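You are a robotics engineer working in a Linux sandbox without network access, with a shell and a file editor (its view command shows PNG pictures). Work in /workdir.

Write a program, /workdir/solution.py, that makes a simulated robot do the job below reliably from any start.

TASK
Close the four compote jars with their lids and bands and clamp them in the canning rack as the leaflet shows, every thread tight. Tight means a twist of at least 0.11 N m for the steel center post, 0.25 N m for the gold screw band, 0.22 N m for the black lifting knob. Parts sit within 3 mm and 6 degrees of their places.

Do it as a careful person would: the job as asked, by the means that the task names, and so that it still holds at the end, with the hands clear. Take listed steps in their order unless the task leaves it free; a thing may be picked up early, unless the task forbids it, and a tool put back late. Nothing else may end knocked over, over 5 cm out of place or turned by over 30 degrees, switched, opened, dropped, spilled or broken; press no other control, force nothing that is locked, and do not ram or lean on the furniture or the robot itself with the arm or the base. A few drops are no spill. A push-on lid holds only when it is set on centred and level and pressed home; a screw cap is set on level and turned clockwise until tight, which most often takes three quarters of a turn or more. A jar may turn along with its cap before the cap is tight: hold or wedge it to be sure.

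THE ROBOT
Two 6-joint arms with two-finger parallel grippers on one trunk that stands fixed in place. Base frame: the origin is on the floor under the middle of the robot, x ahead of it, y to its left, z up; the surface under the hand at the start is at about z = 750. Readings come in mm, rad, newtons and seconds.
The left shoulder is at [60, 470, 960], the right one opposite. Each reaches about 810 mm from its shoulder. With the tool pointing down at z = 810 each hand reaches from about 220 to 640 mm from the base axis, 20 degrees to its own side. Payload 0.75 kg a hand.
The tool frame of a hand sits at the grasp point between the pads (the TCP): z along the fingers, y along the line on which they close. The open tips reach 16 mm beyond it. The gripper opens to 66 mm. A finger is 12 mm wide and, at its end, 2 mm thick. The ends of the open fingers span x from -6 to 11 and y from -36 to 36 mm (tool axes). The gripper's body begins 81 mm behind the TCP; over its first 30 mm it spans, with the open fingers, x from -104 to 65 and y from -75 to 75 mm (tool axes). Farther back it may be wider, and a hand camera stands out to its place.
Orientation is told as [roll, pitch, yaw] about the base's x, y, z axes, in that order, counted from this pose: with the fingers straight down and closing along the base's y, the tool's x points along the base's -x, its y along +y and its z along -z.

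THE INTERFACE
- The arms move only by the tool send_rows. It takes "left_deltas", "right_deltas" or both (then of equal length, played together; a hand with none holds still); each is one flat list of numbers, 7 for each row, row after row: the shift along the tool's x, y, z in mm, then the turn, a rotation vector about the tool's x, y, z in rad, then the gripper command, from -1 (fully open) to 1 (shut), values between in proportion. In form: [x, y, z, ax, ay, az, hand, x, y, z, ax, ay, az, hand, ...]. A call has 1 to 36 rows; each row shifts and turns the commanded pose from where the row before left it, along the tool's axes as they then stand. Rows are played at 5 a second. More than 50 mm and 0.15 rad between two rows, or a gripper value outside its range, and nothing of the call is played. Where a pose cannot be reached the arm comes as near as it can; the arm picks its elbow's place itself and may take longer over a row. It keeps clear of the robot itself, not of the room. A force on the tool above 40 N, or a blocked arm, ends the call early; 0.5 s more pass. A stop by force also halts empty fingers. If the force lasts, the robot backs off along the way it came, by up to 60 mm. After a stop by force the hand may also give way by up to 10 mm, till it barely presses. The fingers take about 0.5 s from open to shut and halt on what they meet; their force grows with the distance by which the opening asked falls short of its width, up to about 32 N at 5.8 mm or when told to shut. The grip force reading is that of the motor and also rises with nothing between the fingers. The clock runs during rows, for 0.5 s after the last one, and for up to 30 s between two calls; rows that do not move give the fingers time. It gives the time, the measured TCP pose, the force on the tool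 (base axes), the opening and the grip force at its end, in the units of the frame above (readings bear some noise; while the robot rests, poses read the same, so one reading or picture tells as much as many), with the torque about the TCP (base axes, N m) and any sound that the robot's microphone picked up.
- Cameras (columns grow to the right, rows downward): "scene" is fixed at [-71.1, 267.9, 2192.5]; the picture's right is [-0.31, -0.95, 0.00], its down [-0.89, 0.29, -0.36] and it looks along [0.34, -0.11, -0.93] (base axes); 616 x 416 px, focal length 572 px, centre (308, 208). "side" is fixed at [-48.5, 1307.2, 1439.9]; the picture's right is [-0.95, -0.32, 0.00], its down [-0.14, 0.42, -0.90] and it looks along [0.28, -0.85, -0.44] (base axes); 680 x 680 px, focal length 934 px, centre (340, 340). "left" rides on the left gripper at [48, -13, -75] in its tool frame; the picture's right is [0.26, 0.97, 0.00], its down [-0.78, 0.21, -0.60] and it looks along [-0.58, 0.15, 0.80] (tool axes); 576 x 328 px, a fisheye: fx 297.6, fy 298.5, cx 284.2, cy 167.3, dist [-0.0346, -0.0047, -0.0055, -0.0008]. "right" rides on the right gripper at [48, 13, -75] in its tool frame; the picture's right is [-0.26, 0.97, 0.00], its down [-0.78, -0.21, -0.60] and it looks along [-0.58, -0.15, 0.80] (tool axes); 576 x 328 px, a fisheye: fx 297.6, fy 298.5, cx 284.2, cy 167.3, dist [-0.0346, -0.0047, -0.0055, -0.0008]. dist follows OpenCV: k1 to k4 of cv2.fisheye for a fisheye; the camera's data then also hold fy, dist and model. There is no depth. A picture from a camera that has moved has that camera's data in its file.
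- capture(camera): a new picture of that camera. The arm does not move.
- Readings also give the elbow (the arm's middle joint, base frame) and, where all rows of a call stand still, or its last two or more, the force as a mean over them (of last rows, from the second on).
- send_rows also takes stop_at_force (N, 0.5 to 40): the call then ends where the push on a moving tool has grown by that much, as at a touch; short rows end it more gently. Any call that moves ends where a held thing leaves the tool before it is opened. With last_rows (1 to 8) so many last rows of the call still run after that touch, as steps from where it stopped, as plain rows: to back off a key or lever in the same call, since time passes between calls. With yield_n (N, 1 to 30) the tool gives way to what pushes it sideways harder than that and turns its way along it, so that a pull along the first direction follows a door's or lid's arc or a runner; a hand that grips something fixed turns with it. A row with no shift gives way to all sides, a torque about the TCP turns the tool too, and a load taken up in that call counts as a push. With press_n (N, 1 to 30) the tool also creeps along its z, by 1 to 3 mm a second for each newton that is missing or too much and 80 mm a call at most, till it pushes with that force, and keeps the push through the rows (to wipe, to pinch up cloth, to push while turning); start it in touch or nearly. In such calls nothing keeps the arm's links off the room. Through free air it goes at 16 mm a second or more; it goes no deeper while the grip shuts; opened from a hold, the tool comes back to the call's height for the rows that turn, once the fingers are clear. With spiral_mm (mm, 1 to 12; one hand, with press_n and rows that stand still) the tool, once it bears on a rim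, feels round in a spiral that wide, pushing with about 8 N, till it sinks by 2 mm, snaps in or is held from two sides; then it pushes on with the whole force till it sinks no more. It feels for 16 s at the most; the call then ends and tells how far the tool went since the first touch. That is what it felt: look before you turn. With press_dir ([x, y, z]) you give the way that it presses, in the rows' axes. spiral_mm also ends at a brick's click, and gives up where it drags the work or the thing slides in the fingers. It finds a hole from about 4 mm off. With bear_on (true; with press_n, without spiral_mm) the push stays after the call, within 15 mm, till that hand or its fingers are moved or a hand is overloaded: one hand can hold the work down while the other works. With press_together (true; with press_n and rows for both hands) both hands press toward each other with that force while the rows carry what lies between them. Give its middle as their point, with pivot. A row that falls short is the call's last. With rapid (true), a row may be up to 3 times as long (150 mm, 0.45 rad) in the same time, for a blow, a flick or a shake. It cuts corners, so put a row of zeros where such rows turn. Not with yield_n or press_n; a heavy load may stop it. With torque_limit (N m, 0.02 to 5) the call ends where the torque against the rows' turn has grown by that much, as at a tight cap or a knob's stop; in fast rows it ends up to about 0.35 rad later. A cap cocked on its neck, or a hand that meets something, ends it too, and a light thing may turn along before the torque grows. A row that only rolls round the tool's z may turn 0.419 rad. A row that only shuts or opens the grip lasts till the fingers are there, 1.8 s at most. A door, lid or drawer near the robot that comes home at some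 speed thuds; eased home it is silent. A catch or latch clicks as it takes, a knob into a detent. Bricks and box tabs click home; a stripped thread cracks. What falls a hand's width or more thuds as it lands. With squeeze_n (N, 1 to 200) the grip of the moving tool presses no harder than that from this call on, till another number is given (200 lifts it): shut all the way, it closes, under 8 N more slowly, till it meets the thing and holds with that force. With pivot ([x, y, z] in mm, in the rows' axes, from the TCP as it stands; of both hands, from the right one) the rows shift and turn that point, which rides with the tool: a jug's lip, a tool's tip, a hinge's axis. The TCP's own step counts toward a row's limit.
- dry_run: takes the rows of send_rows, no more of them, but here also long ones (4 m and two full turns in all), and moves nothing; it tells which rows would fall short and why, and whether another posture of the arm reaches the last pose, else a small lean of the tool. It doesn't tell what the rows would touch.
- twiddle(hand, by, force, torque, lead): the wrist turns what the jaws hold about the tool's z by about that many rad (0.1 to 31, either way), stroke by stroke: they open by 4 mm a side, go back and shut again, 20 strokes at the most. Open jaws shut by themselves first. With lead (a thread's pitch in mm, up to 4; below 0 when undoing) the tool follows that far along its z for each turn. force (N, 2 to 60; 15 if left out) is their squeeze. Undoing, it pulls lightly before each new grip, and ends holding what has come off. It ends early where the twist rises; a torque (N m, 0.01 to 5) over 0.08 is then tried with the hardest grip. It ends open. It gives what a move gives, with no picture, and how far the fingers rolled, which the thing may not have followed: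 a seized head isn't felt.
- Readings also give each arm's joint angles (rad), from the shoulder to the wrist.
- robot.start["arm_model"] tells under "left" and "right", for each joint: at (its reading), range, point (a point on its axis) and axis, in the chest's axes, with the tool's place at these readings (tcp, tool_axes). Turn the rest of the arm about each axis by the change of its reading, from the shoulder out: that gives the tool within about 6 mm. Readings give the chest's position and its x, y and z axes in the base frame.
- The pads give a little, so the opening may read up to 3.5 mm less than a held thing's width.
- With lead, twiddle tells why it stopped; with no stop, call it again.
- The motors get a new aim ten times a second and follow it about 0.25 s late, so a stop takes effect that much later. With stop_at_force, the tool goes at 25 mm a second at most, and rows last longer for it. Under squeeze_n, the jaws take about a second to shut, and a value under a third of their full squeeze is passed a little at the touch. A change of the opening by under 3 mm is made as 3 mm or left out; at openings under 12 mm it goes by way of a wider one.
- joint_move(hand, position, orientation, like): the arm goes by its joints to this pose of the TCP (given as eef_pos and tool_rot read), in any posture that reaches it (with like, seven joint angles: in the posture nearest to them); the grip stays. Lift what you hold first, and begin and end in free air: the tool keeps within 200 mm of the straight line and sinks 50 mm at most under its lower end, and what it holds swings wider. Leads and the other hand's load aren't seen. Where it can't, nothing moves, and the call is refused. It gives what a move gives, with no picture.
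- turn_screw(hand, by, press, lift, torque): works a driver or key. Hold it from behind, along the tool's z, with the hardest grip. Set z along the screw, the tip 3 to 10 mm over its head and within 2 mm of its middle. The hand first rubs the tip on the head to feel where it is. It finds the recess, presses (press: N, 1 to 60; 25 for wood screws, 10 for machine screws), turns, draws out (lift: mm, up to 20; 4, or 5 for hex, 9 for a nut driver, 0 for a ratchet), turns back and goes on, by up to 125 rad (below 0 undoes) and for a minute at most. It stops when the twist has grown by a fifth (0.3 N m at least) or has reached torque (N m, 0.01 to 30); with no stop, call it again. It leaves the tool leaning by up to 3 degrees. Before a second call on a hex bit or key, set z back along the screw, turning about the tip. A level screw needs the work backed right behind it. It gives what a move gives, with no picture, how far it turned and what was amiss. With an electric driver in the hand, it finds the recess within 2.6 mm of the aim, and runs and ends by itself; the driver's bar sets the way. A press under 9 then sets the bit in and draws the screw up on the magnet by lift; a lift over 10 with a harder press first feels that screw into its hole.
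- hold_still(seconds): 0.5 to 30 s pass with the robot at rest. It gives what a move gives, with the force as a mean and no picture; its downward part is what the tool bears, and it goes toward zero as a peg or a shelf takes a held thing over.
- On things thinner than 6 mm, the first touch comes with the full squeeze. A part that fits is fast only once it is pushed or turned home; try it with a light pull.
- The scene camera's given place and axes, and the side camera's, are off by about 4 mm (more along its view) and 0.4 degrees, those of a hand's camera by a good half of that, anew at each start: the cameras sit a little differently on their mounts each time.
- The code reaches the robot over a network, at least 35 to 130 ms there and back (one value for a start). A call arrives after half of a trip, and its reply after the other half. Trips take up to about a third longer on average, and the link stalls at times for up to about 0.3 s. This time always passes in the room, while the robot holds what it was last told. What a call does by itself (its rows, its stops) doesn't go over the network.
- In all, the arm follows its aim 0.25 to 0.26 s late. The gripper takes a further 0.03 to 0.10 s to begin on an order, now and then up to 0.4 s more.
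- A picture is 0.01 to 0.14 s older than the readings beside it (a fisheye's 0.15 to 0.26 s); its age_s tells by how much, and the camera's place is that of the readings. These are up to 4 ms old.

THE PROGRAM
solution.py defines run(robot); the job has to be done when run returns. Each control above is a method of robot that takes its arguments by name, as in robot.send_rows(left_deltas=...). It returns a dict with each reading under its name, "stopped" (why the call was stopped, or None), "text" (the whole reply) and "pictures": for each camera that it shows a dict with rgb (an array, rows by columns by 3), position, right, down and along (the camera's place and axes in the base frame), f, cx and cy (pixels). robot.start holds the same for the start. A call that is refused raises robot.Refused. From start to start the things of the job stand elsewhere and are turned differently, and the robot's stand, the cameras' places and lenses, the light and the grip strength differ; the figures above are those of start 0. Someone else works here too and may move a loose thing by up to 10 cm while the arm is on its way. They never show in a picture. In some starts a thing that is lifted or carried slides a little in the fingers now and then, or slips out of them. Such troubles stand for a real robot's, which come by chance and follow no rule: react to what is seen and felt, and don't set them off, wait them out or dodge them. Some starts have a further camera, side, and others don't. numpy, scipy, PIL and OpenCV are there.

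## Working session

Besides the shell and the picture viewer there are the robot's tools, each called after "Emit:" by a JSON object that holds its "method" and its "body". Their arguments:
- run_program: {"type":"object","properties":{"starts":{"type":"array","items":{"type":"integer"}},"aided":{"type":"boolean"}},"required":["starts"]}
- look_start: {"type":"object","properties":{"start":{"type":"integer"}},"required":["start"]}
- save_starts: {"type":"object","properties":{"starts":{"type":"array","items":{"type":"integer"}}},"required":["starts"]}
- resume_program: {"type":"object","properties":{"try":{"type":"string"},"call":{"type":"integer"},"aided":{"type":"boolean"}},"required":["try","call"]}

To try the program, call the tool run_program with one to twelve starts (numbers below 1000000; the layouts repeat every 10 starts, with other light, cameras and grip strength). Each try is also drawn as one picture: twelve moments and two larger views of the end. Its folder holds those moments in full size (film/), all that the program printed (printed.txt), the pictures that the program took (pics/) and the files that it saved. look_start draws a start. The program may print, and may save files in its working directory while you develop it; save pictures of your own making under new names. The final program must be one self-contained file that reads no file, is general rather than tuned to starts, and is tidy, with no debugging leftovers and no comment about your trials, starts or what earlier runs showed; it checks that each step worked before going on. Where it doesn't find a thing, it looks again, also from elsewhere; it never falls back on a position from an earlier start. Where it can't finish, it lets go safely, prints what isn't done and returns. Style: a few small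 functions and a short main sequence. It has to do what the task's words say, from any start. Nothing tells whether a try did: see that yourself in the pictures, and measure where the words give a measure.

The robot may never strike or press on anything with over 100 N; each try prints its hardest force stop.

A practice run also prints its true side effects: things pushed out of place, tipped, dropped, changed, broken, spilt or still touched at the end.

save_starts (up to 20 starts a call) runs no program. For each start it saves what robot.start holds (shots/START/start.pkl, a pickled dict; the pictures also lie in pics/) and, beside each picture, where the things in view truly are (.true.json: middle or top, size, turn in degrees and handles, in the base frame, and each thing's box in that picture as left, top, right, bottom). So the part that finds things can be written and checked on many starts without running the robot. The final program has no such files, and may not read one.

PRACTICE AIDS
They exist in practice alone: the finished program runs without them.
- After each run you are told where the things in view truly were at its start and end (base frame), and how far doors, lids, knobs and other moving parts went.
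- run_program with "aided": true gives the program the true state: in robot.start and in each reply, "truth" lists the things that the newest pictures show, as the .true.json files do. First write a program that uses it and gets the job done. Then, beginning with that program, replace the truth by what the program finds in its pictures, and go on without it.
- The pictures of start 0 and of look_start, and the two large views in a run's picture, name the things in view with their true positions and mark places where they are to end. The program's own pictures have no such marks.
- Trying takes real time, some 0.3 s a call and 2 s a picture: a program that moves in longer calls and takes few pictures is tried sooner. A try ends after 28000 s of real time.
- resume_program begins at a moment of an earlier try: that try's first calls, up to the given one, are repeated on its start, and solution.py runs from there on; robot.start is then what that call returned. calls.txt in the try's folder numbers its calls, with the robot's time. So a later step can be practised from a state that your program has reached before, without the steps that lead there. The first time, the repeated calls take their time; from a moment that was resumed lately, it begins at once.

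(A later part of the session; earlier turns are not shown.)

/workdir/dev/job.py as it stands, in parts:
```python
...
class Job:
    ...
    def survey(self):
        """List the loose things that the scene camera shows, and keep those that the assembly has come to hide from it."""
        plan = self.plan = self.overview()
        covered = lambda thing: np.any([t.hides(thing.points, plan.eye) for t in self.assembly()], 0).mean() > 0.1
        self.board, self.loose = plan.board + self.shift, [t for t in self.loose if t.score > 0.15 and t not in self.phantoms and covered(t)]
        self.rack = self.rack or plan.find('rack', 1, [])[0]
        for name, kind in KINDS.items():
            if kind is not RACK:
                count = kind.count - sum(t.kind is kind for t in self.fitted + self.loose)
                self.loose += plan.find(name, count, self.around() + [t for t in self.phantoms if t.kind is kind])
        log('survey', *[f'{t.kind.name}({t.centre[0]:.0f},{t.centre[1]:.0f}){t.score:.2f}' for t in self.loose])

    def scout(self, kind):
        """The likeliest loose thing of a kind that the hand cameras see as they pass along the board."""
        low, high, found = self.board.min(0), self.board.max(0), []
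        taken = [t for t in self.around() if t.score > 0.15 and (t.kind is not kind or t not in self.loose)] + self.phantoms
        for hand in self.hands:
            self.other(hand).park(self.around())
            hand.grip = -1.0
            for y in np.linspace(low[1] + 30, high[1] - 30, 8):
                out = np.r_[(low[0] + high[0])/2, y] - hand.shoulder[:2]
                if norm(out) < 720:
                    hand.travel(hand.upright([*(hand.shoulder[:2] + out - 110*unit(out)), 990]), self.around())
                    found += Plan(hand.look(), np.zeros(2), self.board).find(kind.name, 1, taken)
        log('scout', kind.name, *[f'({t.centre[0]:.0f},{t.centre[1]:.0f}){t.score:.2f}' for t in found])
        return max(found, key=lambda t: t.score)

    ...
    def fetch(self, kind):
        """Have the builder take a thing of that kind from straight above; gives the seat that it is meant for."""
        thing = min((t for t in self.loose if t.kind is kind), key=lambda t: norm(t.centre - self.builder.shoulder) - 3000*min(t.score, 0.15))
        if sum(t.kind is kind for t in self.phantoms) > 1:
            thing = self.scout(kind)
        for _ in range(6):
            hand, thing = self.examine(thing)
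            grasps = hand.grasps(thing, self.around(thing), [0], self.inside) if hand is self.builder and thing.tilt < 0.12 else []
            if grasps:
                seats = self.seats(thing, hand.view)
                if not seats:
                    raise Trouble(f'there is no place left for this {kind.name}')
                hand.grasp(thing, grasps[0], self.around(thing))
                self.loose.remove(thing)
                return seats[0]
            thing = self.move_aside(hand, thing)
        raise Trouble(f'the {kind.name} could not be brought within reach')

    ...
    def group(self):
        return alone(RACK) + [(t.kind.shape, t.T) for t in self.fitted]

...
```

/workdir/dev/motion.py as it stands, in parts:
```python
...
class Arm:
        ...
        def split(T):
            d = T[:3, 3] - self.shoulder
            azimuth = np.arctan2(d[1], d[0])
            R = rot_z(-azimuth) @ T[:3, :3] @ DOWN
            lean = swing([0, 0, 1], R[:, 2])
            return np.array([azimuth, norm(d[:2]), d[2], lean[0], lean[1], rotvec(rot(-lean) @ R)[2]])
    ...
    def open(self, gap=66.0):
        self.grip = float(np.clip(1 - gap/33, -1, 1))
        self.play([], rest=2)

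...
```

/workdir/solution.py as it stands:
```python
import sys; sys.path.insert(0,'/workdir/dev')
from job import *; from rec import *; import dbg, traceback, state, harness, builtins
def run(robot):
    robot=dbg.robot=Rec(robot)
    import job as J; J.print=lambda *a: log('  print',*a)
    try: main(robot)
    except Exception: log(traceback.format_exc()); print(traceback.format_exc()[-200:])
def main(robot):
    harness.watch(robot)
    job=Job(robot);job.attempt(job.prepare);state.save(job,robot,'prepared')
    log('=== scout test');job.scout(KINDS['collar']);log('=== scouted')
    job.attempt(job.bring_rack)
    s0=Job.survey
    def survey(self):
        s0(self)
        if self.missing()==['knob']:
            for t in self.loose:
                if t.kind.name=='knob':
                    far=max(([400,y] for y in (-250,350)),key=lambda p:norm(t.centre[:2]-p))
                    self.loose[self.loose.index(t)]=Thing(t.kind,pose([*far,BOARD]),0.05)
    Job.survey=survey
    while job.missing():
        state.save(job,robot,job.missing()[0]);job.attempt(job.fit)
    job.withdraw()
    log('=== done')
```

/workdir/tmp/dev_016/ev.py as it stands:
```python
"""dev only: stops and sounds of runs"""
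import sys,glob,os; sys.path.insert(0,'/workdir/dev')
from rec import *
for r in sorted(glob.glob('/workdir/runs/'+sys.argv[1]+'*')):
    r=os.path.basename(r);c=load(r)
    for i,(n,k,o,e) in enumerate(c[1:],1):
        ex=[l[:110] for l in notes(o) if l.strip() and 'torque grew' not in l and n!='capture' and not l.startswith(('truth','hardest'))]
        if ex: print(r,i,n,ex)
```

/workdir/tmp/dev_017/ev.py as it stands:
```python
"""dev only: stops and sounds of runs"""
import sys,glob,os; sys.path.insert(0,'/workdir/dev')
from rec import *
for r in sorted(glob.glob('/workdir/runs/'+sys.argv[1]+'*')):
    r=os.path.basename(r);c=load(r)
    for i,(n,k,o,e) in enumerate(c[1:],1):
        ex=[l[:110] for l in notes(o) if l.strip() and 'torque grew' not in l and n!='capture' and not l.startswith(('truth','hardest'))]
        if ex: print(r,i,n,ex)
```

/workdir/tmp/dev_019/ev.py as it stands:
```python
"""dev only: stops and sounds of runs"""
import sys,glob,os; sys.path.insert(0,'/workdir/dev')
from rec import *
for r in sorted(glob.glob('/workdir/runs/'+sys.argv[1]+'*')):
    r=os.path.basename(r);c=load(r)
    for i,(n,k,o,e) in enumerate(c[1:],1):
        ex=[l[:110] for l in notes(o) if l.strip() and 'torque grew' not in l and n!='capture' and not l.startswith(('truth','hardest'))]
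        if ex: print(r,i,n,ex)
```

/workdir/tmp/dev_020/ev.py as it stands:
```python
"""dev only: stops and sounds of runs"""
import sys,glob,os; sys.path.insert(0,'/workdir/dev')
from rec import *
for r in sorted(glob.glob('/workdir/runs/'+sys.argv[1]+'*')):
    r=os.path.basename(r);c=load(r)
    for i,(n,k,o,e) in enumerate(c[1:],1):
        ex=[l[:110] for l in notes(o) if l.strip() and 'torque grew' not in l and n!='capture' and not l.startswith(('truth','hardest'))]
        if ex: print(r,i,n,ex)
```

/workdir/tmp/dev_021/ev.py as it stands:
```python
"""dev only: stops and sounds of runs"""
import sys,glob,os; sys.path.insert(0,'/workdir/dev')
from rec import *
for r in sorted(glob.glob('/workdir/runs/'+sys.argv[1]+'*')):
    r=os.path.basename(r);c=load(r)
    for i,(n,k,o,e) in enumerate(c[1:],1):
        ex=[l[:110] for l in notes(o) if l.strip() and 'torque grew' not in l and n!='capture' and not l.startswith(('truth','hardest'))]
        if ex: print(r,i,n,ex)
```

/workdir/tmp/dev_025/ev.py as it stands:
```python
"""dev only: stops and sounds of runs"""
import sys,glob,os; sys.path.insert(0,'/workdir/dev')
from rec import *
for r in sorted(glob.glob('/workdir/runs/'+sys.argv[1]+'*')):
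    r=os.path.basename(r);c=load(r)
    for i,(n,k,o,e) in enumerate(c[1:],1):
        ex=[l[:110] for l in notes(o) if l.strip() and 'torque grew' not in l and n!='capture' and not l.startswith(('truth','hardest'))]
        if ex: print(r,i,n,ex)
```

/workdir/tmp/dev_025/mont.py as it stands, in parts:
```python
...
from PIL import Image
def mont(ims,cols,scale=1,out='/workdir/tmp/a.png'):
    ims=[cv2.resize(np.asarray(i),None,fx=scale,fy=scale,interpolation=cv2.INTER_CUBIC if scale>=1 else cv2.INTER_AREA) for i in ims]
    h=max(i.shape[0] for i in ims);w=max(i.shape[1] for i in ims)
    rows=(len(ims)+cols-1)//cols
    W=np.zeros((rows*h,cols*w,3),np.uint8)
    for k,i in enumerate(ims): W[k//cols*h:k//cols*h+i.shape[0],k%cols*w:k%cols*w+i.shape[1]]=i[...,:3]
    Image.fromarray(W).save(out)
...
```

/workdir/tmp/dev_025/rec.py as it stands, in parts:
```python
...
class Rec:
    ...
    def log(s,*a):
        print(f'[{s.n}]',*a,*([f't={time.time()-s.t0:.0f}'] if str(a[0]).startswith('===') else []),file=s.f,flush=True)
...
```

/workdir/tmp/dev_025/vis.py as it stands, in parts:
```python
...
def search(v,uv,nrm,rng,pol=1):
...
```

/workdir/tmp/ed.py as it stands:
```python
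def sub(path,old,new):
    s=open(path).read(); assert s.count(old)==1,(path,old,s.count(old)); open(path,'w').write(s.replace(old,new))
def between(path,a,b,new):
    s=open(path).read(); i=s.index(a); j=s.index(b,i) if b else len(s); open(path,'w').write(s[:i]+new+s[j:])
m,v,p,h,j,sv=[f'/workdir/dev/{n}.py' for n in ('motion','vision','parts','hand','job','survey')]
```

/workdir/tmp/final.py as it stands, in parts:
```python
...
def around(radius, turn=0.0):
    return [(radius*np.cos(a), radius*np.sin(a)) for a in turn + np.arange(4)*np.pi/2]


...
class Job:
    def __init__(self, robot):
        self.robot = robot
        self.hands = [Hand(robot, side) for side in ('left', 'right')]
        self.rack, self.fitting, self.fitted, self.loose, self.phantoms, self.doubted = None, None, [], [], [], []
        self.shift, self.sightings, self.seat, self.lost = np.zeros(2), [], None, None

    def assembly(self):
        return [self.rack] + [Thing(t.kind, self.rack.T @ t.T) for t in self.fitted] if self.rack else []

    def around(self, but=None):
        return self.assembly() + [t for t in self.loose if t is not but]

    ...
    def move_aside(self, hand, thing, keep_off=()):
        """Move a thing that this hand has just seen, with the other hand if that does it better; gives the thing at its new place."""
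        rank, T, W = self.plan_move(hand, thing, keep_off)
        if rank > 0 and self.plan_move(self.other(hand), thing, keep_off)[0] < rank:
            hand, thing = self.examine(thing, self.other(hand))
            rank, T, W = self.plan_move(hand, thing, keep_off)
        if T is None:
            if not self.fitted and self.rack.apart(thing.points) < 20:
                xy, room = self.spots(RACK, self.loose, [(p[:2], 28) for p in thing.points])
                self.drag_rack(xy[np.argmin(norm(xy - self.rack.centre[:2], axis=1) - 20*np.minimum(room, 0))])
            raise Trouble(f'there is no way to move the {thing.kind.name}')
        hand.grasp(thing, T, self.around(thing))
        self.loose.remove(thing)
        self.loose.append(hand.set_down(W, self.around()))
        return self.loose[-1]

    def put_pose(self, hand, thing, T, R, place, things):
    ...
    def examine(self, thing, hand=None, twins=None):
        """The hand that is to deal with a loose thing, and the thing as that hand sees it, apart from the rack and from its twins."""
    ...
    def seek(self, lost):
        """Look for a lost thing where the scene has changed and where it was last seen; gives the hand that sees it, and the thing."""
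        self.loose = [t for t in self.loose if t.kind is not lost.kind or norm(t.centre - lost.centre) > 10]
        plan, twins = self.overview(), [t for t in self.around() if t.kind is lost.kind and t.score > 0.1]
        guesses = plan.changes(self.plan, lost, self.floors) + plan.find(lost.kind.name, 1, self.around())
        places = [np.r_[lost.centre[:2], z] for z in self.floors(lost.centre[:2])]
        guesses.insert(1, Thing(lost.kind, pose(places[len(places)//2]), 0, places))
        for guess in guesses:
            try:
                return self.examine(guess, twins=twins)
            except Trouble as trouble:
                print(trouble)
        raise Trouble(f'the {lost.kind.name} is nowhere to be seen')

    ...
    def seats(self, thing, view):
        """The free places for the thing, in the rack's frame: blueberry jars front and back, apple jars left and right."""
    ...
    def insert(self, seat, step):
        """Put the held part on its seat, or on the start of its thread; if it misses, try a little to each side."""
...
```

Emit:
{"method": "run_program", "body": {"starts": [121,123,46,86], "aided": true}}

```text
start 121: the program ran to its end; ended at 2273 s after 1318 calls; force stops 0; side effects: none; picture: runs/030_start121/film.png
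truly, at the start (base frame, mm): apple compote jar middle [282.0, 340.0, 793.0], turned 81.0 degrees; glass jar lid middle [260.0, 118.0, 765.0], turned -123.0 degrees; blueberry compote jar middle [297.0, 263.0, 793.0], turned 95.0 degrees; glass jar lid middle [296.0, -159.0, 769.0], turned -87.0 degrees; apple compote jar middle [291.0, 468.0, 793.0], turned 3.0 degrees; glass jar lid middle [542.0, -189.0, 769.0], turned -26.0 degrees; blueberry compote jar middle [540.0, 270.0, 793.0], turned -104.0 degrees; glass jar lid middle [502.0, -273.0, 769.0], turned 75.0 degrees; hold-down plate middle [521.0, 460.0, 769.0], turned -139.0 degrees; red collar middle [525.0, 12.0, 768.0], turned -18.0 degrees; steel center post middle [328.0, 70.0, 810.0], turned -90.0 degrees; gold screw band middle [421.0, -92.0, 772.0], turned -105.0 degrees; gold screw band middle [283.0, -304.0, 768.0], turned 0.0 degrees; gold screw band middle [418.0, -176.0, 772.0], turned -90.0 degrees; gold screw band middle [363.0, -271.0, 772.0], turned 25.0 degrees; black lifting knob middle [427.0, -6.0, 774.0], turned 0.0 degrees
truly, at the end (base frame, mm): apple compote jar middle [460.0, 82.0, 798.0], turned 148.0 degrees; glass jar lid middle [512.0, 136.0, 830.0], turned -78.0 degrees; blueberry compote jar middle [513.0, 135.0, 798.0], turned -2.0 degrees; glass jar lid middle [459.0, 188.0, 830.0], turned -59.0 degrees; apple compote jar middle [459.0, 188.0, 798.0], turned -32.0 degrees; glass jar lid middle [407.0, 134.0, 830.0], turned 22.0 degrees; blueberry compote jar middle [407.0, 135.0, 798.0], turned -122.0 degrees; glass jar lid middle [460.0, 82.0, 830.0], turned -145.0 degrees; hold-down plate middle [459.0, 135.0, 850.0], turned -180.0 degrees; red collar middle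 [459.0, 135.0, 864.0], turned -84.0 degrees; steel center post middle [460.0, 135.0, 830.0], turned -38.0 degrees; gold screw band middle [513.0, 135.0, 829.0], turned -60.0 degrees; gold screw band middle [407.0, 135.0, 829.0], turned 104.0 degrees; gold screw band middle [459.0, 188.0, 829.0], turned -172.0 degrees; gold screw band middle [460.0, 82.0, 829.0], turned -82.0 degrees; black lifting knob middle [427.0, -6.0, 774.0], turned 0.0 degrees
                                 ~~~~~~~~~~~^^^^^^^^^
  File "/workdir/dev/job.py", line 593, in attempt
    raise Trouble('a step failed again and again')
hand.Trouble: a step failed again and again

start 123: the program ran to its end; ended at 2386 s after 1386 calls; force stops 0; side effects: none; picture: runs/030_start123/film.png
truly, at the start (base frame, mm): apple compote jar middle [481.0, 287.0, 793.0], turned 119.0 degrees; glass jar lid middle [270.0, 73.0, 769.0], turned 132.0 degrees; blueberry compote jar middle [322.0, 252.0, 793.0], turned 99.0 degrees; glass jar lid middle [381.0, -39.0, 769.0], turned -1.0 degrees; apple compote jar middle [371.0, 517.0, 793.0], turned -88.0 degrees; glass jar lid middle [331.0, -150.0, 769.0], turned 95.0 degrees; blueberry compote jar middle [655.0, 251.0, 781.0], turned 97.0 degrees; glass jar lid middle [342.0, -269.0, 769.0], turned 108.0 degrees; hold-down plate middle [549.0, 453.0, 769.0], turned -57.0 degrees; red collar middle [258.0, 136.0, 762.0], turned 63.0 degrees; steel center post middle [328.0, 70.0, 810.0], turned -90.0 degrees; gold screw band middle [272.0, -4.0, 772.0], turned -96.0 degrees; gold screw band middle [457.0, -48.0, 772.0], turned -122.0 degrees; gold screw band middle [417.0, -134.0, 772.0], turned 107.0 degrees; gold screw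 band middle [519.0, -271.0, 772.0], turned 15.0 degrees; black lifting knob middle [582.0, -154.0, 774.0], turned -62.0 degrees
truly, at the end (base frame, mm): apple compote jar middle [461.0, 83.0, 798.0], turned -154.0 degrees; glass jar lid middle [515.0, 135.0, 830.0], turned -174.0 degrees; blueberry compote jar middle [515.0, 135.0, 798.0], turned -4.0 degrees; glass jar lid middle [463.0, 189.0, 830.0], turned 25.0 degrees; apple compote jar middle [463.0, 189.0, 798.0], turned -154.0 degrees; glass jar lid middle [409.0, 138.0, 830.0], turned 138.0 degrees; blueberry compote jar middle [409.0, 137.0, 798.0], turned 56.0 degrees; glass jar lid middle [461.0, 83.0, 830.0], turned -127.0 degrees; hold-down plate middle [461.0, 137.0, 850.0], turned -92.0 degrees; red collar middle [461.0, 137.0, 864.0], turned 161.0 degrees; steel center post middle [462.0, 136.0, 830.0], turned -115.0 degrees; gold screw band middle [515.0, 135.0, 829.0], turned -85.0 degrees; gold screw band middle [463.0, 189.0, 829.0], turned -174.0 degrees; gold screw band middle [409.0, 137.0, 829.0], turned 118.0 degrees; gold screw band middle [461.0, 83.0, 829.0], turned -84.0 degrees; black lifting knob middle [462.0, 136.0, 883.0], turned 65.0 degrees

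start 46: the program ran to its end; ended at 2605 s after 1561 calls; force stops 0; side effects: none; picture: runs/030_start46/film.png
truly, at the start (base frame, mm): apple compote jar middle [329.0, 104.0, 793.0], turned 117.0 degrees; glass jar lid middle [358.0, -362.0, 769.0], turned 23.0 degrees; blueberry compote jar middle [352.0, 316.0, 793.0], turned -66.0 degrees; glass jar lid middle [432.0, -189.0, 769.0], turned 165.0 degrees; apple compote jar middle [331.0, 416.0, 793.0], turned 149.0 degrees; glass jar lid middle [321.0, -189.0, 769.0], turned -91.0 degrees; blueberry compote jar middle [365.0, 231.0, 793.0], turned -164.0 degrees; glass jar lid middle [609.0, -308.0, 769.0], turned -102.0 degrees; hold-down plate middle [545.0, 254.0, 769.0], turned 113.0 degrees; red collar middle [359.0, -299.0, 768.0], turned -112.0 degrees; steel center post middle [378.0, -30.0, 810.0], turned -90.0 degrees; gold screw band middle [623.0, -98.0, 772.0], turned -96.0 degrees; gold screw band middle [564.0, -375.0, 772.0], turned 90.0 degrees; gold screw band middle [480.0, -405.0, 768.0], turned 104.0 degrees; gold screw band middle [559.0, -212.0, 772.0], turned -100.0 degrees; black lifting knob middle [536.0, -298.0, 774.0], turned 31.0 degrees
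truly, at the end (base frame, mm): apple compote jar middle [425.0, 54.0, 798.0], turned -155.0 degrees; glass jar lid middle [373.0, 108.0, 830.0], turned -148.0 degrees; blueberry compote jar middle [479.0, 106.0, 798.0], turned 176.0 degrees; glass jar lid middle [428.0, 161.0, 830.0], turned 146.0 degrees; apple compote jar middle [428.0, 161.0, 798.0], turned 88.0 degrees; glass jar lid middle [479.0, 106.0, 830.0], turned 47.0 degrees; blueberry compote jar middle [373.0, 109.0, 798.0], turned -125.0 degrees; glass jar lid middle [424.0, 54.0, 830.0], turned -83.0 degrees; hold-down plate middle [427.0, 108.0, 850.0], turned 178.0 degrees; red collar middle [426.0, 108.0, 864.0], turned -91.0 degrees; steel center post middle [426.0, 107.0, 830.0], turned 30.0 degrees; gold screw band middle [479.0, 106.0, 829.0], turned -163.0 degrees; gold screw band middle [425.0, 54.0, 829.0], turned 146.0 degrees; gold screw band middle [373.0, 109.0, 829.0], turned -98.0 degrees; gold screw band middle [428.0, 161.0, 829.0], turned -113.0 degrees; black lifting knob middle [426.0, 107.0, 883.0], turned 164.0 degrees

start 86: the program ran to its end; ended at 2683 s after 1588 calls; force stops 0; side effects: none; picture: runs/030_start86/film.png
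truly, at the start (base frame, mm): apple compote jar middle [329.0, 104.0, 793.0], turned 117.0 degrees; glass jar lid middle [358.0, -362.0, 769.0], turned 23.0 degrees; blueberry compote jar middle [352.0, 316.0, 793.0], turned -66.0 degrees; glass jar lid middle [432.0, -189.0, 769.0], turned 165.0 degrees; apple compote jar middle [331.0, 416.0, 793.0], turned 149.0 degrees; glass jar lid middle [321.0, -189.0, 769.0], turned -91.0 degrees; blueberry compote jar middle [365.0, 231.0, 793.0], turned -164.0 degrees; glass jar lid middle [609.0, -308.0, 769.0], turned -102.0 degrees; hold-down plate middle [545.0, 254.0, 769.0], turned 113.0 degrees; red collar middle [359.0, -299.0, 768.0], turned -112.0 degrees; steel center post middle [378.0, -30.0, 810.0], turned -90.0 degrees; gold screw band middle [623.0, -98.0, 772.0], turned -96.0 degrees; gold screw band middle [564.0, -375.0, 772.0], turned 90.0 degrees; gold screw band middle [480.0, -405.0, 768.0], turned 104.0 degrees; gold screw band middle [559.0, -212.0, 772.0], turned -100.0 degrees; black lifting knob middle [536.0, -298.0, 774.0], turned 31.0 degrees
truly, at the end (base frame, mm): apple compote jar middle [424.0, 62.0, 798.0], turned -94.0 degrees; glass jar lid middle [373.0, 116.0, 830.0], turned 50.0 degrees; blueberry compote jar middle [478.0, 114.0, 798.0], turned 176.0 degrees; glass jar lid middle [427.0, 169.0, 830.0], turned -105.0 degrees; apple compote jar middle [427.0, 168.0, 798.0], turned 86.0 degrees; glass jar lid middle [479.0, 114.0, 830.0], turned -59.0 degrees; blueberry compote jar middle [372.0, 116.0, 798.0], turned -124.0 degrees; glass jar lid middle [423.0, 63.0, 830.0], turned 104.0 degrees; hold-down plate middle [425.0, 116.0, 850.0], turned 178.0 degrees; red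 collar middle [425.0, 115.0, 864.0], turned -92.0 degrees; steel center post middle [425.0, 115.0, 830.0], turned 148.0 degrees; gold screw band middle [478.0, 114.0, 829.0], turned 160.0 degrees; gold screw band middle [424.0, 62.0, 829.0], turned -156.0 degrees; gold screw band middle [372.0, 116.0, 829.0], turned -96.0 degrees; gold screw band middle [427.0, 168.0, 829.0], turned -65.0 degrees; black lifting knob middle [425.0, 115.0, 883.0], turned -1.0 degrees
```

```bash
cd /workdir; for s in 121 123 46 86; do echo == $s; grep -E '!!!|scout|WRONG' runs/030_start$s/log.txt | cut -c1-260; done; echo; awk '/=== fit knob/{f=1} f' runs/030_start121/log.txt | cut -c1-220 | head -90
```

```text
== 121
[37] === scout test t=96
[74] scout collar (531,12)0.59 (529,13)0.59 (527,14)0.59 (527,14)0.53 (550,236)0.02 (570,282)0.01 (471,305)0.00 (393,-202)0.06 (525,9)0.56 (527,10)0.59 (527,11)0.60
[74] === scouted t=154
[316]   FIND lid None TRUE [259.0, 118.0, 765.0] t 33 WRONG
[569]   FIND band None TRUE [421.0, -92.0, 772.0] t 0 WRONG
[572]   FIND band None TRUE [421.0, -92.0, 772.0] t 0 WRONG
[575]   FIND band None TRUE [421.0, -92.0, 772.0] t 0 WRONG
[575] !!! the band is not where it was seen
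[819]   FIND band None TRUE [282.0, -304.0, 768.0] t 17 WRONG
[1203]   FIND knob None TRUE [427.0, -6.0, 774.0] t 0 WRONG
[1206]   FIND knob None TRUE [427.0, -6.0, 774.0] t 0 WRONG
[1209]   FIND knob None TRUE [427.0, -6.0, 774.0] t 0 WRONG
[1209] !!! the knob is not where it was seen
[1218]   FIND knob None TRUE [427.0, -6.0, 774.0] t 0 WRONG
[1221]   FIND knob [ 348. -280.  775.] t83 TRUE [427.0, -6.0, 774.0] t 0 WRONG
[1224] !!! the knob has moved
[1234]   FIND knob None TRUE [427.0, -6.0, 774.0] t 0 WRONG
[1237]   FIND knob None TRUE [427.0, -6.0, 774.0] t 0 WRONG
[1240]   FIND knob None TRUE [427.0, -6.0, 774.0] t 0 WRONG
[1240] !!! the knob is not where it was seen
[1249]   FIND knob None TRUE [427.0, -6.0, 774.0] t 0 WRONG
[1252]   FIND knob [ 351. -280.  777.] t97 TRUE [427.0, -6.0, 774.0] t 0 WRONG
[1256] !!! the knob has moved
[1265]   FIND knob None TRUE [427.0, -6.0, 774.0] t 0 WRONG
[1268]   FIND knob [ 354. -281.  780.] t97 TRUE [427.0, -6.0, 774.0] t 0 WRONG
[1271] !!! the knob has moved
[1280]   FIND knob None TRUE [427.0, -6.0, 774.0] t 0 WRONG
[1283]   FIND knob [ 352. -280.  777.] t97 TRUE [427.0, -6.0, 774.0] t 0 WRONG
[1287] !!! the knob has moved
[1296]   FIND knob None TRUE [427.0, -6.0, 774.0] t 0 WRONG
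[1299]   FIND knob None TRUE [427.0, -6.0, 774.0] t 0 WRONG
[1302]   FIND knob None TRUE [427.0, -6.0, 774.0] t 0 WRONG
[1302] !!! the knob is not where it was seen
[1311]   FIND knob None TRUE [427.0, -6.0, 774.0] t 0 WRONG
[1314]   FIND knob [ 345. -280.  775.] t83 TRUE [427.0, -6.0, 774.0] t 0 WRONG
[1318] !!! the knob has moved
== 123
[37] === scout test t=98
[74] scout collar (385,-114)0.04 (539,-243)0.04 (541,-244)0.05 (268,134)0.18 (258,141)0.59 (353,247)0.01 (467,259)0.00 (479,-273)0.05 (434,-82)0.06 (247,116)0.18 (257,129)0.59
[74] === scouted t=159
[1094]   FIND collar None TRUE [258.0, 136.0, 762.0] t 50 WRONG
[1150]   FIND knob None TRUE [582.0, -154.0, 774.0] t 0 WRONG
[1153]   FIND knob None TRUE [582.0, -154.0, 774.0] t 0 WRONG
[1156]   FIND knob None TRUE [582.0, -154.0, 774.0] t 0 WRONG
[1156] !!! the knob is not where it was seen
[1165]   FIND knob None TRUE [582.0, -154.0, 774.0] t 0 WRONG
[1168]   FIND knob None TRUE [582.0, -154.0, 774.0] t 0 WRONG
[1171]   FIND knob None TRUE [582.0, -154.0, 774.0] t 0 WRONG
[1171] !!! the knob is not where it was seen
[1213] scout knob (582,-153)0.45 (582,-152)0.45 (582,-153)0.45 (587,-149)0.19 (227,80)0.12 (668,617)0.03 (666,647)0.01 (579,-153)0.45 (582,-151)0.44 (657,-357)0.15 (584,-152)0.44
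== 46
[38] === scout test t=97
[71] scout collar (567,-340)0.11 (561,-173)0.09 (608,-59)0.11 (405,204)0.00 (397,219)0.00 (358,-297)0.60 (371,-296)0.18 (549,-348)0.13 (557,-345)0.14 (595,-73)0.08
[71] === scouted t=150
[548] !!! the lid has moved
[557]   FIND lid None TRUE [625.0, -240.0, 769.0] t 0 WRONG
[918]   FIND band None TRUE [480.0, -405.0, 768.0] t 18 WRONG
[1324]   FIND knob None TRUE [536.0, -298.0, 774.0] t 0 WRONG
[1327]   FIND knob None TRUE [536.0, -298.0, 774.0] t 0 WRONG
[1330]   FIND knob None TRUE [536.0, -298.0, 774.0] t 0 WRONG
[1330] !!! the knob is not where it was seen
[1339]   FIND knob None TRUE [536.0, -298.0, 774.0] t 0 WRONG
[1342]   FIND knob None TRUE [536.0, -298.0, 774.0] t 0 WRONG
[1345]   FIND knob None TRUE [536.0, -298.0, 774.0] t 0 WRONG
[1345] !!! the knob is not where it was seen
[1383] scout knob (535,-300)0.49 (649,-255)0.18 (273,22)0.12 (710,443)0.07 (706,558)0.05 (537,-295)0.41 (537,-296)0.39 (537,-299)0.41 (537,-299)0.43 (704,-213)0.21
== 86
[38] === scout test t=99
[71] scout collar (563,-334)0.09 (587,-74)0.07 (618,-55)0.06 (393,249)0.00 (381,325)0.01 (360,-297)0.59 (472,-377)0.14 (488,-376)0.11 (589,-83)0.11 (587,-81)0.07
[71] === scouted t=152
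[182] !!! the post has slid in the fingers
[941]   FIND band None TRUE [480.0, -405.0, 768.0] t 18 WRONG
[1364]   FIND knob None TRUE [536.0, -298.0, 774.0] t 0 WRONG
[1367]   FIND knob None TRUE [536.0, -298.0, 774.0] t 0 WRONG
[1370]   FIND knob None TRUE [536.0, -298.0, 774.0] t 0 WRONG
[1370] !!! the knob is not where it was seen
[1379]   FIND knob None TRUE [536.0, -298.0, 774.0] t 0 WRONG
[1382]   FIND knob None TRUE [536.0, -298.0, 774.0] t 0 WRONG
[1385]   FIND knob None TRUE [536.0, -298.0, 774.0] t 0 WRONG
[1385] !!! the knob is not where it was seen
[1423] scout knob (535,-294)0.46 (701,-198)0.18 (273,16)0.12 (302,43)0.08 (706,255)0.04 (539,-293)0.41 (539,-294)0.41 (539,-297)0.42 (537,-299)0.44 (707,-211)0.22

[1197] === fit knob t=2655
[1198] travel left [140.0 710.0 1020.0] top 1020.00 err [-2.16 -3.95 3.08] None
[1199]   rack from above [1.50 -2.80 -0.37 -0.03 -0.12 -0.87] 0.54
[1199] survey knob(433,-9)0.48
[1201] travel left [400.0 350.0 847.0] top 1023.08 err [-0.65 1.44 0.13] None
[1203]   find knob 1 [369. 375. 750.] t0 0.08 -15;
[1203]   FIND knob None TRUE [427.0, -6.0, 774.0] t 0 WRONG
[1204] travel left [394.5 332.9 847.0] top 847.15 err [0.79 -1.57 -0.98] None
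[1206]   find knob 2 [370. 343. 749.] t0 0.06 -26;
[1206]   find knob 2 [342. 375. 767.] t13 0.09 -7;
[1206]   find knob 2 [337. 373. 780.] t71 0.21 -3;
[1206]   find knob 2 [343. 372. 795.] t142 0.20 -1;
[1206]   find knob 2 [370. 368. 777.] t180 0.07 -29;
[1206]   FIND knob None TRUE [427.0, -6.0, 774.0] t 0 WRONG
[1207] travel left [406.5 366.8 847.0] top 847.00 err [-1.61 1.20 0.57] None
[1209]   find knob 3 [370. 367. 762.] t0 0.08 -27;
[1209]   find knob 3 [335. 374. 772.] t37 0.08 -7;
[1209]   find knob 3 [338. 364. 778.] t72 0.02 -11;
[1209]   find knob 3 [346. 374. 790.] t122 0.12 -9;
[1209]   find knob 3 [370. 365. 787.] t180 0.05 -32;
[1209]   FIND knob None TRUE [427.0, -6.0, 774.0] t 0 WRONG
[1209]   print the knob is not where it was seen: trying again
[1209] !!! the knob is not where it was seen
[1212] === fit knob t=2707
[1213] travel left [140.0 710.0 1020.0] top 1020.00 err [1.07 0.37 2.40] None
[1214]   rack from above [1.51 -2.88 -0.44 -0.01 -0.14 -0.87] 0.53
[1214] survey knob(231,446)0.20
[1216] travel right [400.0 -250.0 847.0] top 1026.41 err [-3.32 2.18 -2.34] None
[1218]   find knob 1 [ 370. -274.  750.] t0 0.15 -10;
[1218]   FIND knob None TRUE [427.0, -6.0, 774.0] t 0 WRONG
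[1219] travel right [410.2 -264.8 847.0] top 847.00 err [2.81 -0.94 0.17] None
[1221]   find knob 2 [ 373. -276.  750.] t0 0.12 -19;
[1221]   find knob 2 [ 342. -277.  757.] t16 0.40 0;
[1221]   find knob 2 [ 348. -293.  774.] t83 0.89 12;
[1221]   find knob 2 [ 351. -269.  791.] t115 0.48 1;
[1221]   find knob 2 [ 369. -275.  785.] t180 0.12 -20;
[1221]   FIND knob [ 348. -280.  775.] t83 TRUE [427.0, -6.0, 774.0] t 0 WRONG
[1221] move aside knob right 0 [348.0 -280.4 775.2] to [365.1 5.42 762.0] tilt 82.96 new 0.00 tool [0.00 -0.50 -0.87]
[1222] travel right [348.0 -249.9 818.1] top 847.26 err [1.18 -1.66 0.60] None
[1224]   again [-5.82 2.14 0.02] 0.08 9
[1224]   print the knob has moved: trying again
[1224] !!! the knob has moved
[1227] === fit knob t=2746
[1229] travel right [140.0 -710.0 1020.0] top 1020.00 err [0.63 1.91 1.75] None
[1230]   rack from above [1.56 -2.88 -0.41 -0.02 -0.14 -0.80] 0.53
[1230] survey knob(231,446)0.20
[1232] travel right [400.0 -250.0 847.0] top 1021.75 err [0.39 -1.03 -0.61] None
[1234]   find knob 1 [ 368. -274.  750.] t0 0.16 -7;
[1234]   FIND knob None TRUE [427.0, -6.0, 774.0] t 0 WRONG
[1235] travel right [410.2 -264.8 847.0] top 847.00 err [0.99 0.52 -0.28] None
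[1237]   find knob 2 [ 370. -277.  750.] t0 0.14 -16;
[1237]   find knob 2 [ 343. -277.  764.] t13 0.46 1;
[1237]   find knob 2 [ 347. -292.  774.] t83 0.68 5;
[1237]   find knob 2 [ 356. -278.  790.] t141 0.56 2;
[1237]   find knob 2 [ 370. -275.  776.] t180 0.11 -20;
[1237]   FIND knob None TRUE [427.0, -6.0, 774.0] t 0 WRONG
[1238] travel right [390.7 -234.6 847.0] top 847.00 err [-4.58 0.93 -0.34] None
[1240]   find knob 3 [ 370. -281.  764.] t0 0.10 -23;
[1240]   find knob 3 [ 339. -278.  775.] t39 0.20 -6;
[1240]   find knob 3 [ 348. -292.  768.] t83 0.36 -2;
[1240]   find knob 3 [ 356. -285.  800.] t140 0.14 -7;
[1240]   find knob 3 [ 371. -276.  786.] t180 0.10 -26;
[1240]   FIND knob None TRUE [427.0, -6.0, 774.0] t 0 WRONG
[1240]   print the knob is not where it was seen: trying again
[1240] !!! the knob is not where it was seen
[1243] === fit knob t=2802
[1244] travel right [140.0 -710.0 1020.0] top 1020.00 err [1.26 1.18 3.11] None
[1245]   rack from above [1.51 -2.81 -0.38 -0.03 -0.13 -0.86] 0.54
[1245] survey knob(231,581)0.20
[1247] travel right [400.0 -250.0 847.0] top 1023.11 err [-2.03 1.83 0.53] None
[1249]   find knob 1 [ 369. -272.  762.] t0 0.11 -11;
[1249]   FIND knob None TRUE [427.0, -6.0, 774.0] t 0 WRONG
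[1250] travel right [410.2 -264.8 847.0] top 847.40 err [1.46 0.04 -3.07] None
[1252]   find knob 2 [ 369. -280.  749.] t0 0.16 -15;
[1252]   find knob 2 [ 349. -277.  766.] t21 0.29 -1;
[1252]   find knob 2 [ 351. -268.  779.] t97 0.71 7;
[1252]   find knob 2 [ 355. -281.  784.] t142 0.41 0;
[1252]   find knob 2 [ 370. -276.  787.] t180 0.11 -20;
[1252]   FIND knob [ 351. -280.  777.] t97 TRUE [427.0, -6.0, 774.0] t 0 WRONG
[1252] move aside knob right 0 [351.5 -280.5 777.2] to [365.1 -6.47 762.0] tilt 96.86 new 0.00 tool [-0.00 0.61 -0.79]
[1254] travel right [351.5 -316.3 815.4] top 848.95 err [-0.60 -1.11 0.18] None
[1256]   again [6.40 -2.79 -0.46] 0.19 21
[1256]   print the knob has moved: trying again
[1256] !!! the knob has moved
[1259] === fit knob t=2845
[1260] travel right [140.0 -710.0 1020.0] top 1020.00 err [-1.79 1.78 0.69] None
[1261]   rack from above [1.53 -2.83 -0.45 -0.02 -0.13 -0.87] 0.54
[1261] survey knob(231,581)0.20
[1263] travel right [400.0 -250.0 847.0] top 1020.69 err [-1.14 1.14 -0.24] None
[1265]   find knob 1 [ 370. -272.  763.] t0 0.13 -10;
```

```bash
cd /workdir; python3 - <<'E'
import glob,re
for f in sorted(glob.glob('runs/030_start*/log.txt')):
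    kind=None;rolls=[];print(f)
    for l in open(f):
        if '=== fit' in l: kind=l.split()[3]
        m=re.search(r'roll (\S+) (\S+) p',l)
        if m: rolls.append((float(m.group(1)),float(m.group(2))))
        if ' stroke ' in l or ' pull ' in l:
            if 'True' in l or kind=='post' or max(r[1] for r in rolls)>0.2: print('  ',l.split()[0],kind,l.split()[1],l.split()[3],' '.join('%.2f:%.2f'%r for r in rolls[-10:]))
            rolls=[]
E
sed -n '/^\[56[0-9]\]/p;/^\[57[0-9]\]/p;/^\[58[0-5]\]/p' runs/030_start121/log.txt | cut -c1-200 | grep -E 'survey|travel|FIND'; python3 dev/ev.py 030_start121 | tail -8;  python3 dev/ev.py 030_start123 | tail -5
```

```text
runs/030_start121/log.txt
   [111] post pull [5.39 2.65:0.04
   [123] post stroke False 2.61:0.01
   [134] post stroke False 2.67:0.02
   [148] post stroke True 2.04:-0.18 2.06:0.23 2.11:0.25 2.14:0.36 2.19:0.44
   [693] band stroke True -1.01:-0.18 -0.99:0.18 -0.95:0.30 -0.91:0.41 -0.88:0.56 -1.55:0.13 -1.55:0.43
   [808] band stroke True 0.46:-0.03 0.48:0.21 0.51:0.37 0.55:0.49 0.59:0.63 0.09:0.22 0.10:0.40
   [940] band stroke True -1.36:-0.07 -1.33:0.17 -1.31:0.35 -1.27:0.50 -1.24:0.59 -1.66:0.21 -1.65:0.40
   [1075] band stroke True 0.75:-0.06 0.77:0.17 0.82:0.15 0.87:0.21 0.90:0.43 0.94:0.53 -0.06:0.17 -0.05:0.45
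runs/030_start123/log.txt
   [123] post pull [1.80 2.54:0.04
   [140] post stroke False 2.62:0.01
   [149] post stroke False 2.58:0.01
   [158] post stroke False 2.63:0.01
   [175] post stroke True -2.07:-0.14 -2.03:0.16 -1.99:0.20 -1.94:0.25 -1.89:0.21 -1.85:0.31 -1.82:0.45
   [667] band stroke True -0.79:-0.06 -0.76:0.14 -0.73:0.29 -0.69:0.39 -0.62:0.23 -0.59:0.37 -0.56:0.54 -0.52:0.65 -1.56:0.18 -1.56:0.44
   [800] band stroke True -0.00:-0.10 0.02:0.21 0.04:0.54 0.05:0.77 -0.06:0.21 -0.04:0.20 -0.01:0.26 -0.00:0.49
   [909] band stroke True -1.70:-0.20 -1.67:0.14 -1.63:0.22 -1.60:0.43 -1.57:0.56 -1.75:0.17 -1.75:0.42
   [1029] band stroke True 0.45:-0.10 0.48:0.23 0.51:0.37 0.53:0.58 -0.11:0.19 -0.10:0.44
   [1377] knob stroke True -0.76:0.11 -0.71:0.16 -0.65:0.09 -0.49:0.38 -0.42:0.30 -0.38:0.30 -0.32:0.30 -0.29:0.38 -0.24:0.40 -0.19:0.42
runs/030_start46/log.txt
   [164] post pull [4.86 2.59:0.07
   [182] post stroke False 2.55:0.02
   [193] post stroke False 2.61:0.02
   [209] post stroke True 0.58:-0.21 0.61:0.19 0.65:0.19 0.70:0.21 0.74:0.32 0.77:0.44
   [768] band stroke True -0.75:-0.14 -0.72:0.14 -0.70:0.43 -0.67:0.59 -1.68:0.20 -1.68:0.38
   [907] band stroke True 0.18:0.17 0.21:0.38 0.25:0.47 0.31:0.25 0.37:0.26 0.40:0.34 0.44:0.46 0.48:0.62 -0.09:0.26 -0.08:0.39
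   [1050] band stroke True -1.85:-0.06 -1.82:0.09 -1.63:0.29 -1.60:0.45 -1.57:0.60 -1.88:0.16 -1.87:0.39
   [1200] band stroke True 0.29:-0.07 0.31:0.24 0.36:0.27 0.40:0.33 0.44:0.44 0.47:0.51 -0.23:0.25 -0.22:0.41
   [1552] knob stroke True -0.77:0.20 -0.73:0.24 -0.68:0.24 -0.63:0.24 -0.59:0.27 -0.54:0.33 -0.49:0.35 -0.44:0.38 -0.40:0.38 -0.37:0.59
runs/030_start86/log.txt
   [239] post pull [5.02 2.54:0.06
   [254] post stroke False 2.52:0.01
   [263] post stroke False 2.58:0.04
   [282] post stroke True 0.60:-0.14 0.63:0.14 0.68:0.19 0.73:0.22 0.78:0.20 0.82:0.27 0.86:0.37 0.91:0.30
   [815] band stroke True -0.79:-0.06 -0.75:0.08 -0.62:0.73 -1.63:0.16 -1.63:0.43
   [930] band stroke True 1.84:0.15 1.88:0.22 1.92:0.41 1.95:0.59 -0.13:0.17 -0.12:0.37
   [1057] band stroke True -1.71:-0.04 -1.69:0.19 -1.65:0.32 -1.62:0.44 -1.58:0.50 -1.83:0.27 -1.82:0.33
   [1224] band stroke True 0.33:-0.02 0.35:0.23 0.40:0.23 0.44:0.31 0.48:0.41 0.53:0.39 0.57:0.49 0.62:0.49 -0.22:0.07 -0.22:0.34
   [1579] knob stroke True -1.15:0.15 -1.08:0.13 -1.03:0.10 -0.84:0.16 -0.79:0.15 -0.75:0.18 -0.70:0.18 -0.67:0.36 -0.62:0.40 -0.58:0.49
[563] travel left [140.0 710.0 1020.0] top 1020.00 err [-1.38 -0.80 3.05] None
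[564] survey band(436,16)0.21 collar(531,10)0.49 plate(523,463)0.60 band(426,-181)0.54 band(428,-98)0.51 band(370,-273)0.48 knob(330,-263)0.20
[567] travel left [434.0 18.4 879.8] top 1023.05 err [-2.62 -1.38 -5.14] None
[569]   FIND band None TRUE [421.0, -92.0, 772.0] t 0 WRONG
[570] travel left [420.5 6.50 842.3] top 879.90 err [0.50 3.72 -4.84] None
[572]   FIND band None TRUE [421.0, -92.0, 772.0] t 0 WRONG
[573] travel left [448.2 29.5 879.8] top 879.82 err [1.31 1.06 -2.69] None
[575]   FIND band None TRUE [421.0, -92.0, 772.0] t 0 WRONG
[580] travel left [140.0 710.0 1020.0] top 1020.00 err [-0.06 -0.33 7.30] None
[581] survey collar(531,10)0.49 plate(523,463)0.60 band(426,-181)0.54 band(428,-98)0.51 band(372,-273)0.48 band(282,-269)0.21 knob(433,-9)0.48
[583] travel right [427.8 -97.5 842.3] top 1027.97 err [-1.59 1.69 -3.11] None
[585]   FIND band [425. -92. 773.] t0 TRUE [421.0, -92.0, 772.0] t 0 
```

```bash
cd /workdir; cat > tmp/e91.py <<'E'
import sys;sys.path.insert(0,'/workdir/tmp')
from ed import *
sub(j,"if t.score > 0.15 and t not in self.phantoms and covered(t)]","if t.score > 0.3 and t not in self.phantoms and covered(t)]")
sub(j,'''    def scout(self, kind):
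        """The likeliest loose thing of a kind that the hand cameras see as they pass along the board."""''','''    def scout(self, kind, but):
        """The likeliest loose thing of a kind, but for some, that the hand cameras see as they pass along the board."""''')
sub(j,"taken = [t for t in self.around() if t.score > 0.15 and (t.kind is not kind or t not in self.loose)] + self.phantoms",
 "taken = self.assembly() + [t for t in self.loose if t.score > 0.3 and t.kind is not kind] + [t for t in but if t.kind is kind]")
sub(j,'''        if sum(t.kind is kind for t in self.phantoms) > 1:
            thing = self.scout(kind)
''','''        self.fetches += 1
        if self.fetches > 2 and self.fetches % 2:
            thing = self.scout(kind, self.phantoms)
''')
sub(j,'''                self.loose.remove(thing)
                return seats[0]
''','''                self.loose.remove(thing)
                self.fetches = 0
                return seats[0]
''')
sub(j,"self.shift, self.sightings, self.seat, self.lost = np.zeros(2), [], None, None","self.shift, self.sightings, self.seat, self.lost, self.fetches = np.zeros(2), [], None, None, 0")
sub(j,'''        for guess in guesses:
            try:
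                return self.examine(guess, twins=twins)
''','''        for guess in guesses + [None]:
            try:
                return self.examine(guess or self.scout(lost.kind, twins), twins=twins)
''')
sub(j,'"""Look for a lost thing where the scene has changed and where it was last seen; gives the hand that sees it, and the thing."""','"""Look for a lost thing where the scene has changed, where it was last seen, then all over; gives the hand that sees it, and the thing."""')
E
python3 tmp/e91.py; python3 tmp/build.py tmp/final.py; diff tmp/final_025.py tmp/final.py
```

```text
1608 lines; longest 160
295a296,299
>     def resists(self, torque):
>         """Whether a gentle try at rolling on meets over that torque."""
>         return any(self.roll([0.03]) > torque + 0.05 for _ in range(10))
> 
649a654,656
>     def hides(self, P, eye):
>         return hidden(self.kind.shape, apply(inv(self.T), P), apply(inv(self.T), eye))
> 
660c667
<     """The scene camera's picture, laid flat just above the board, and where each kind of thing may lie in it."""
---
>     """A picture laid flat just above the board, and where each kind of thing may lie in it; area spans some of the board."""
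663c670
<     def __init__(self, view, shift):
---
>     def __init__(self, view, shift, area=((340, -250), (600, 350))):
668,669c675,676
<         self.edge_maps, self.colour = edge_maps(slopes(rgb)), colours(rgb)
<         middle = self.colour[(np.abs(self.xy - [470, 50]) < [130, 300]).all(2)]
---
>         self.edge_maps, self.colour, self.shown = edge_maps(slopes(rgb)), colours(rgb), view.sees(uv)
>         middle = self.colour[self.shown & ((self.xy > np.min(area, 0)) & (self.xy < np.max(area, 0))).all(2)]
721a729
>         score *= self.ring(self.shown, 0, kind.radius)**4
1041c1049
<         self.shift, self.sightings, self.seat, self.lost = np.zeros(2), [], None, None
---
>         self.shift, self.sightings, self.seat, self.lost, self.fetches = np.zeros(2), [], None, None, 0
1062c1070
<         """List the loose things that the scene camera shows."""
---
>         """List the loose things that the scene camera shows, and keep those that the assembly has come to hide from it."""
1064c1072,1073
<         self.board, self.loose = plan.board + self.shift, []
---
>         covered = lambda thing: np.any([t.hides(thing.points, plan.eye) for t in self.assembly()], 0).mean() > 0.1
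>         self.board, self.loose = plan.board + self.shift, [t for t in self.loose if t.score > 0.3 and t not in self.phantoms and covered(t)]
1068c1077
<                 count = kind.count - sum(t.kind is kind for t in self.fitted)
---
>                 count = kind.count - sum(t.kind is kind for t in self.fitted + self.loose)
1070a1080,1093
>     def scout(self, kind, but):
>         """The likeliest loose thing of a kind, but for some, that the hand cameras see as they pass along the board."""
>         low, high, found = self.board.min(0), self.board.max(0), []
>         taken = self.assembly() + [t for t in self.loose if t.score > 0.3 and t.kind is not kind] + [t for t in but if t.kind is kind]
>         for hand in self.hands:
>             self.other(hand).park(self.around())
>             hand.grip = -1.0
>             for y in np.linspace(low[1] + 30, high[1] - 30, 8):
>                 out = np.r_[(low[0] + high[0])/2, y] - hand.shoulder[:2]
>                 if norm(out) < 720:
>                     hand.travel(hand.upright([*(hand.shoulder[:2] + out - 110*unit(out)), 990]), self.around())
>                     found += Plan(hand.look(), np.zeros(2), self.board).find(kind.name, 1, taken)
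>         return max(found, key=lambda t: t.score)
> 
1203c1226
<         """Look for a lost thing where the scene has changed and where it was last seen; gives the hand that sees it, and the thing."""
---
>         """Look for a lost thing where the scene has changed, where it was last seen, then all over; gives the hand that sees it, and the thing."""
1209c1232
<         for guess in guesses:
---
>         for guess in guesses + [None]:
1211c1234
<                 return self.examine(guess, twins=twins)
---
>                 return self.examine(guess or self.scout(lost.kind, twins), twins=twins)
1235a1259,1261
>         self.fetches += 1
>         if self.fetches > 2 and self.fetches % 2:
>             thing = self.scout(kind, self.phantoms)
1244a1271
>                 self.fetches = 0
1467a1495,1497
>             if tight and kind.count > 1:  # a finger may have met a neighbouring part, so the band is tried with a new grip
>                 self.regrip(kind, start)
>                 tight = hand.resists(step.twist)
```

```bash
cd /workdir; cp tmp/final.py tmp/final_031.py; cp tmp/final.py solution.py
```

```text
(no output)
```

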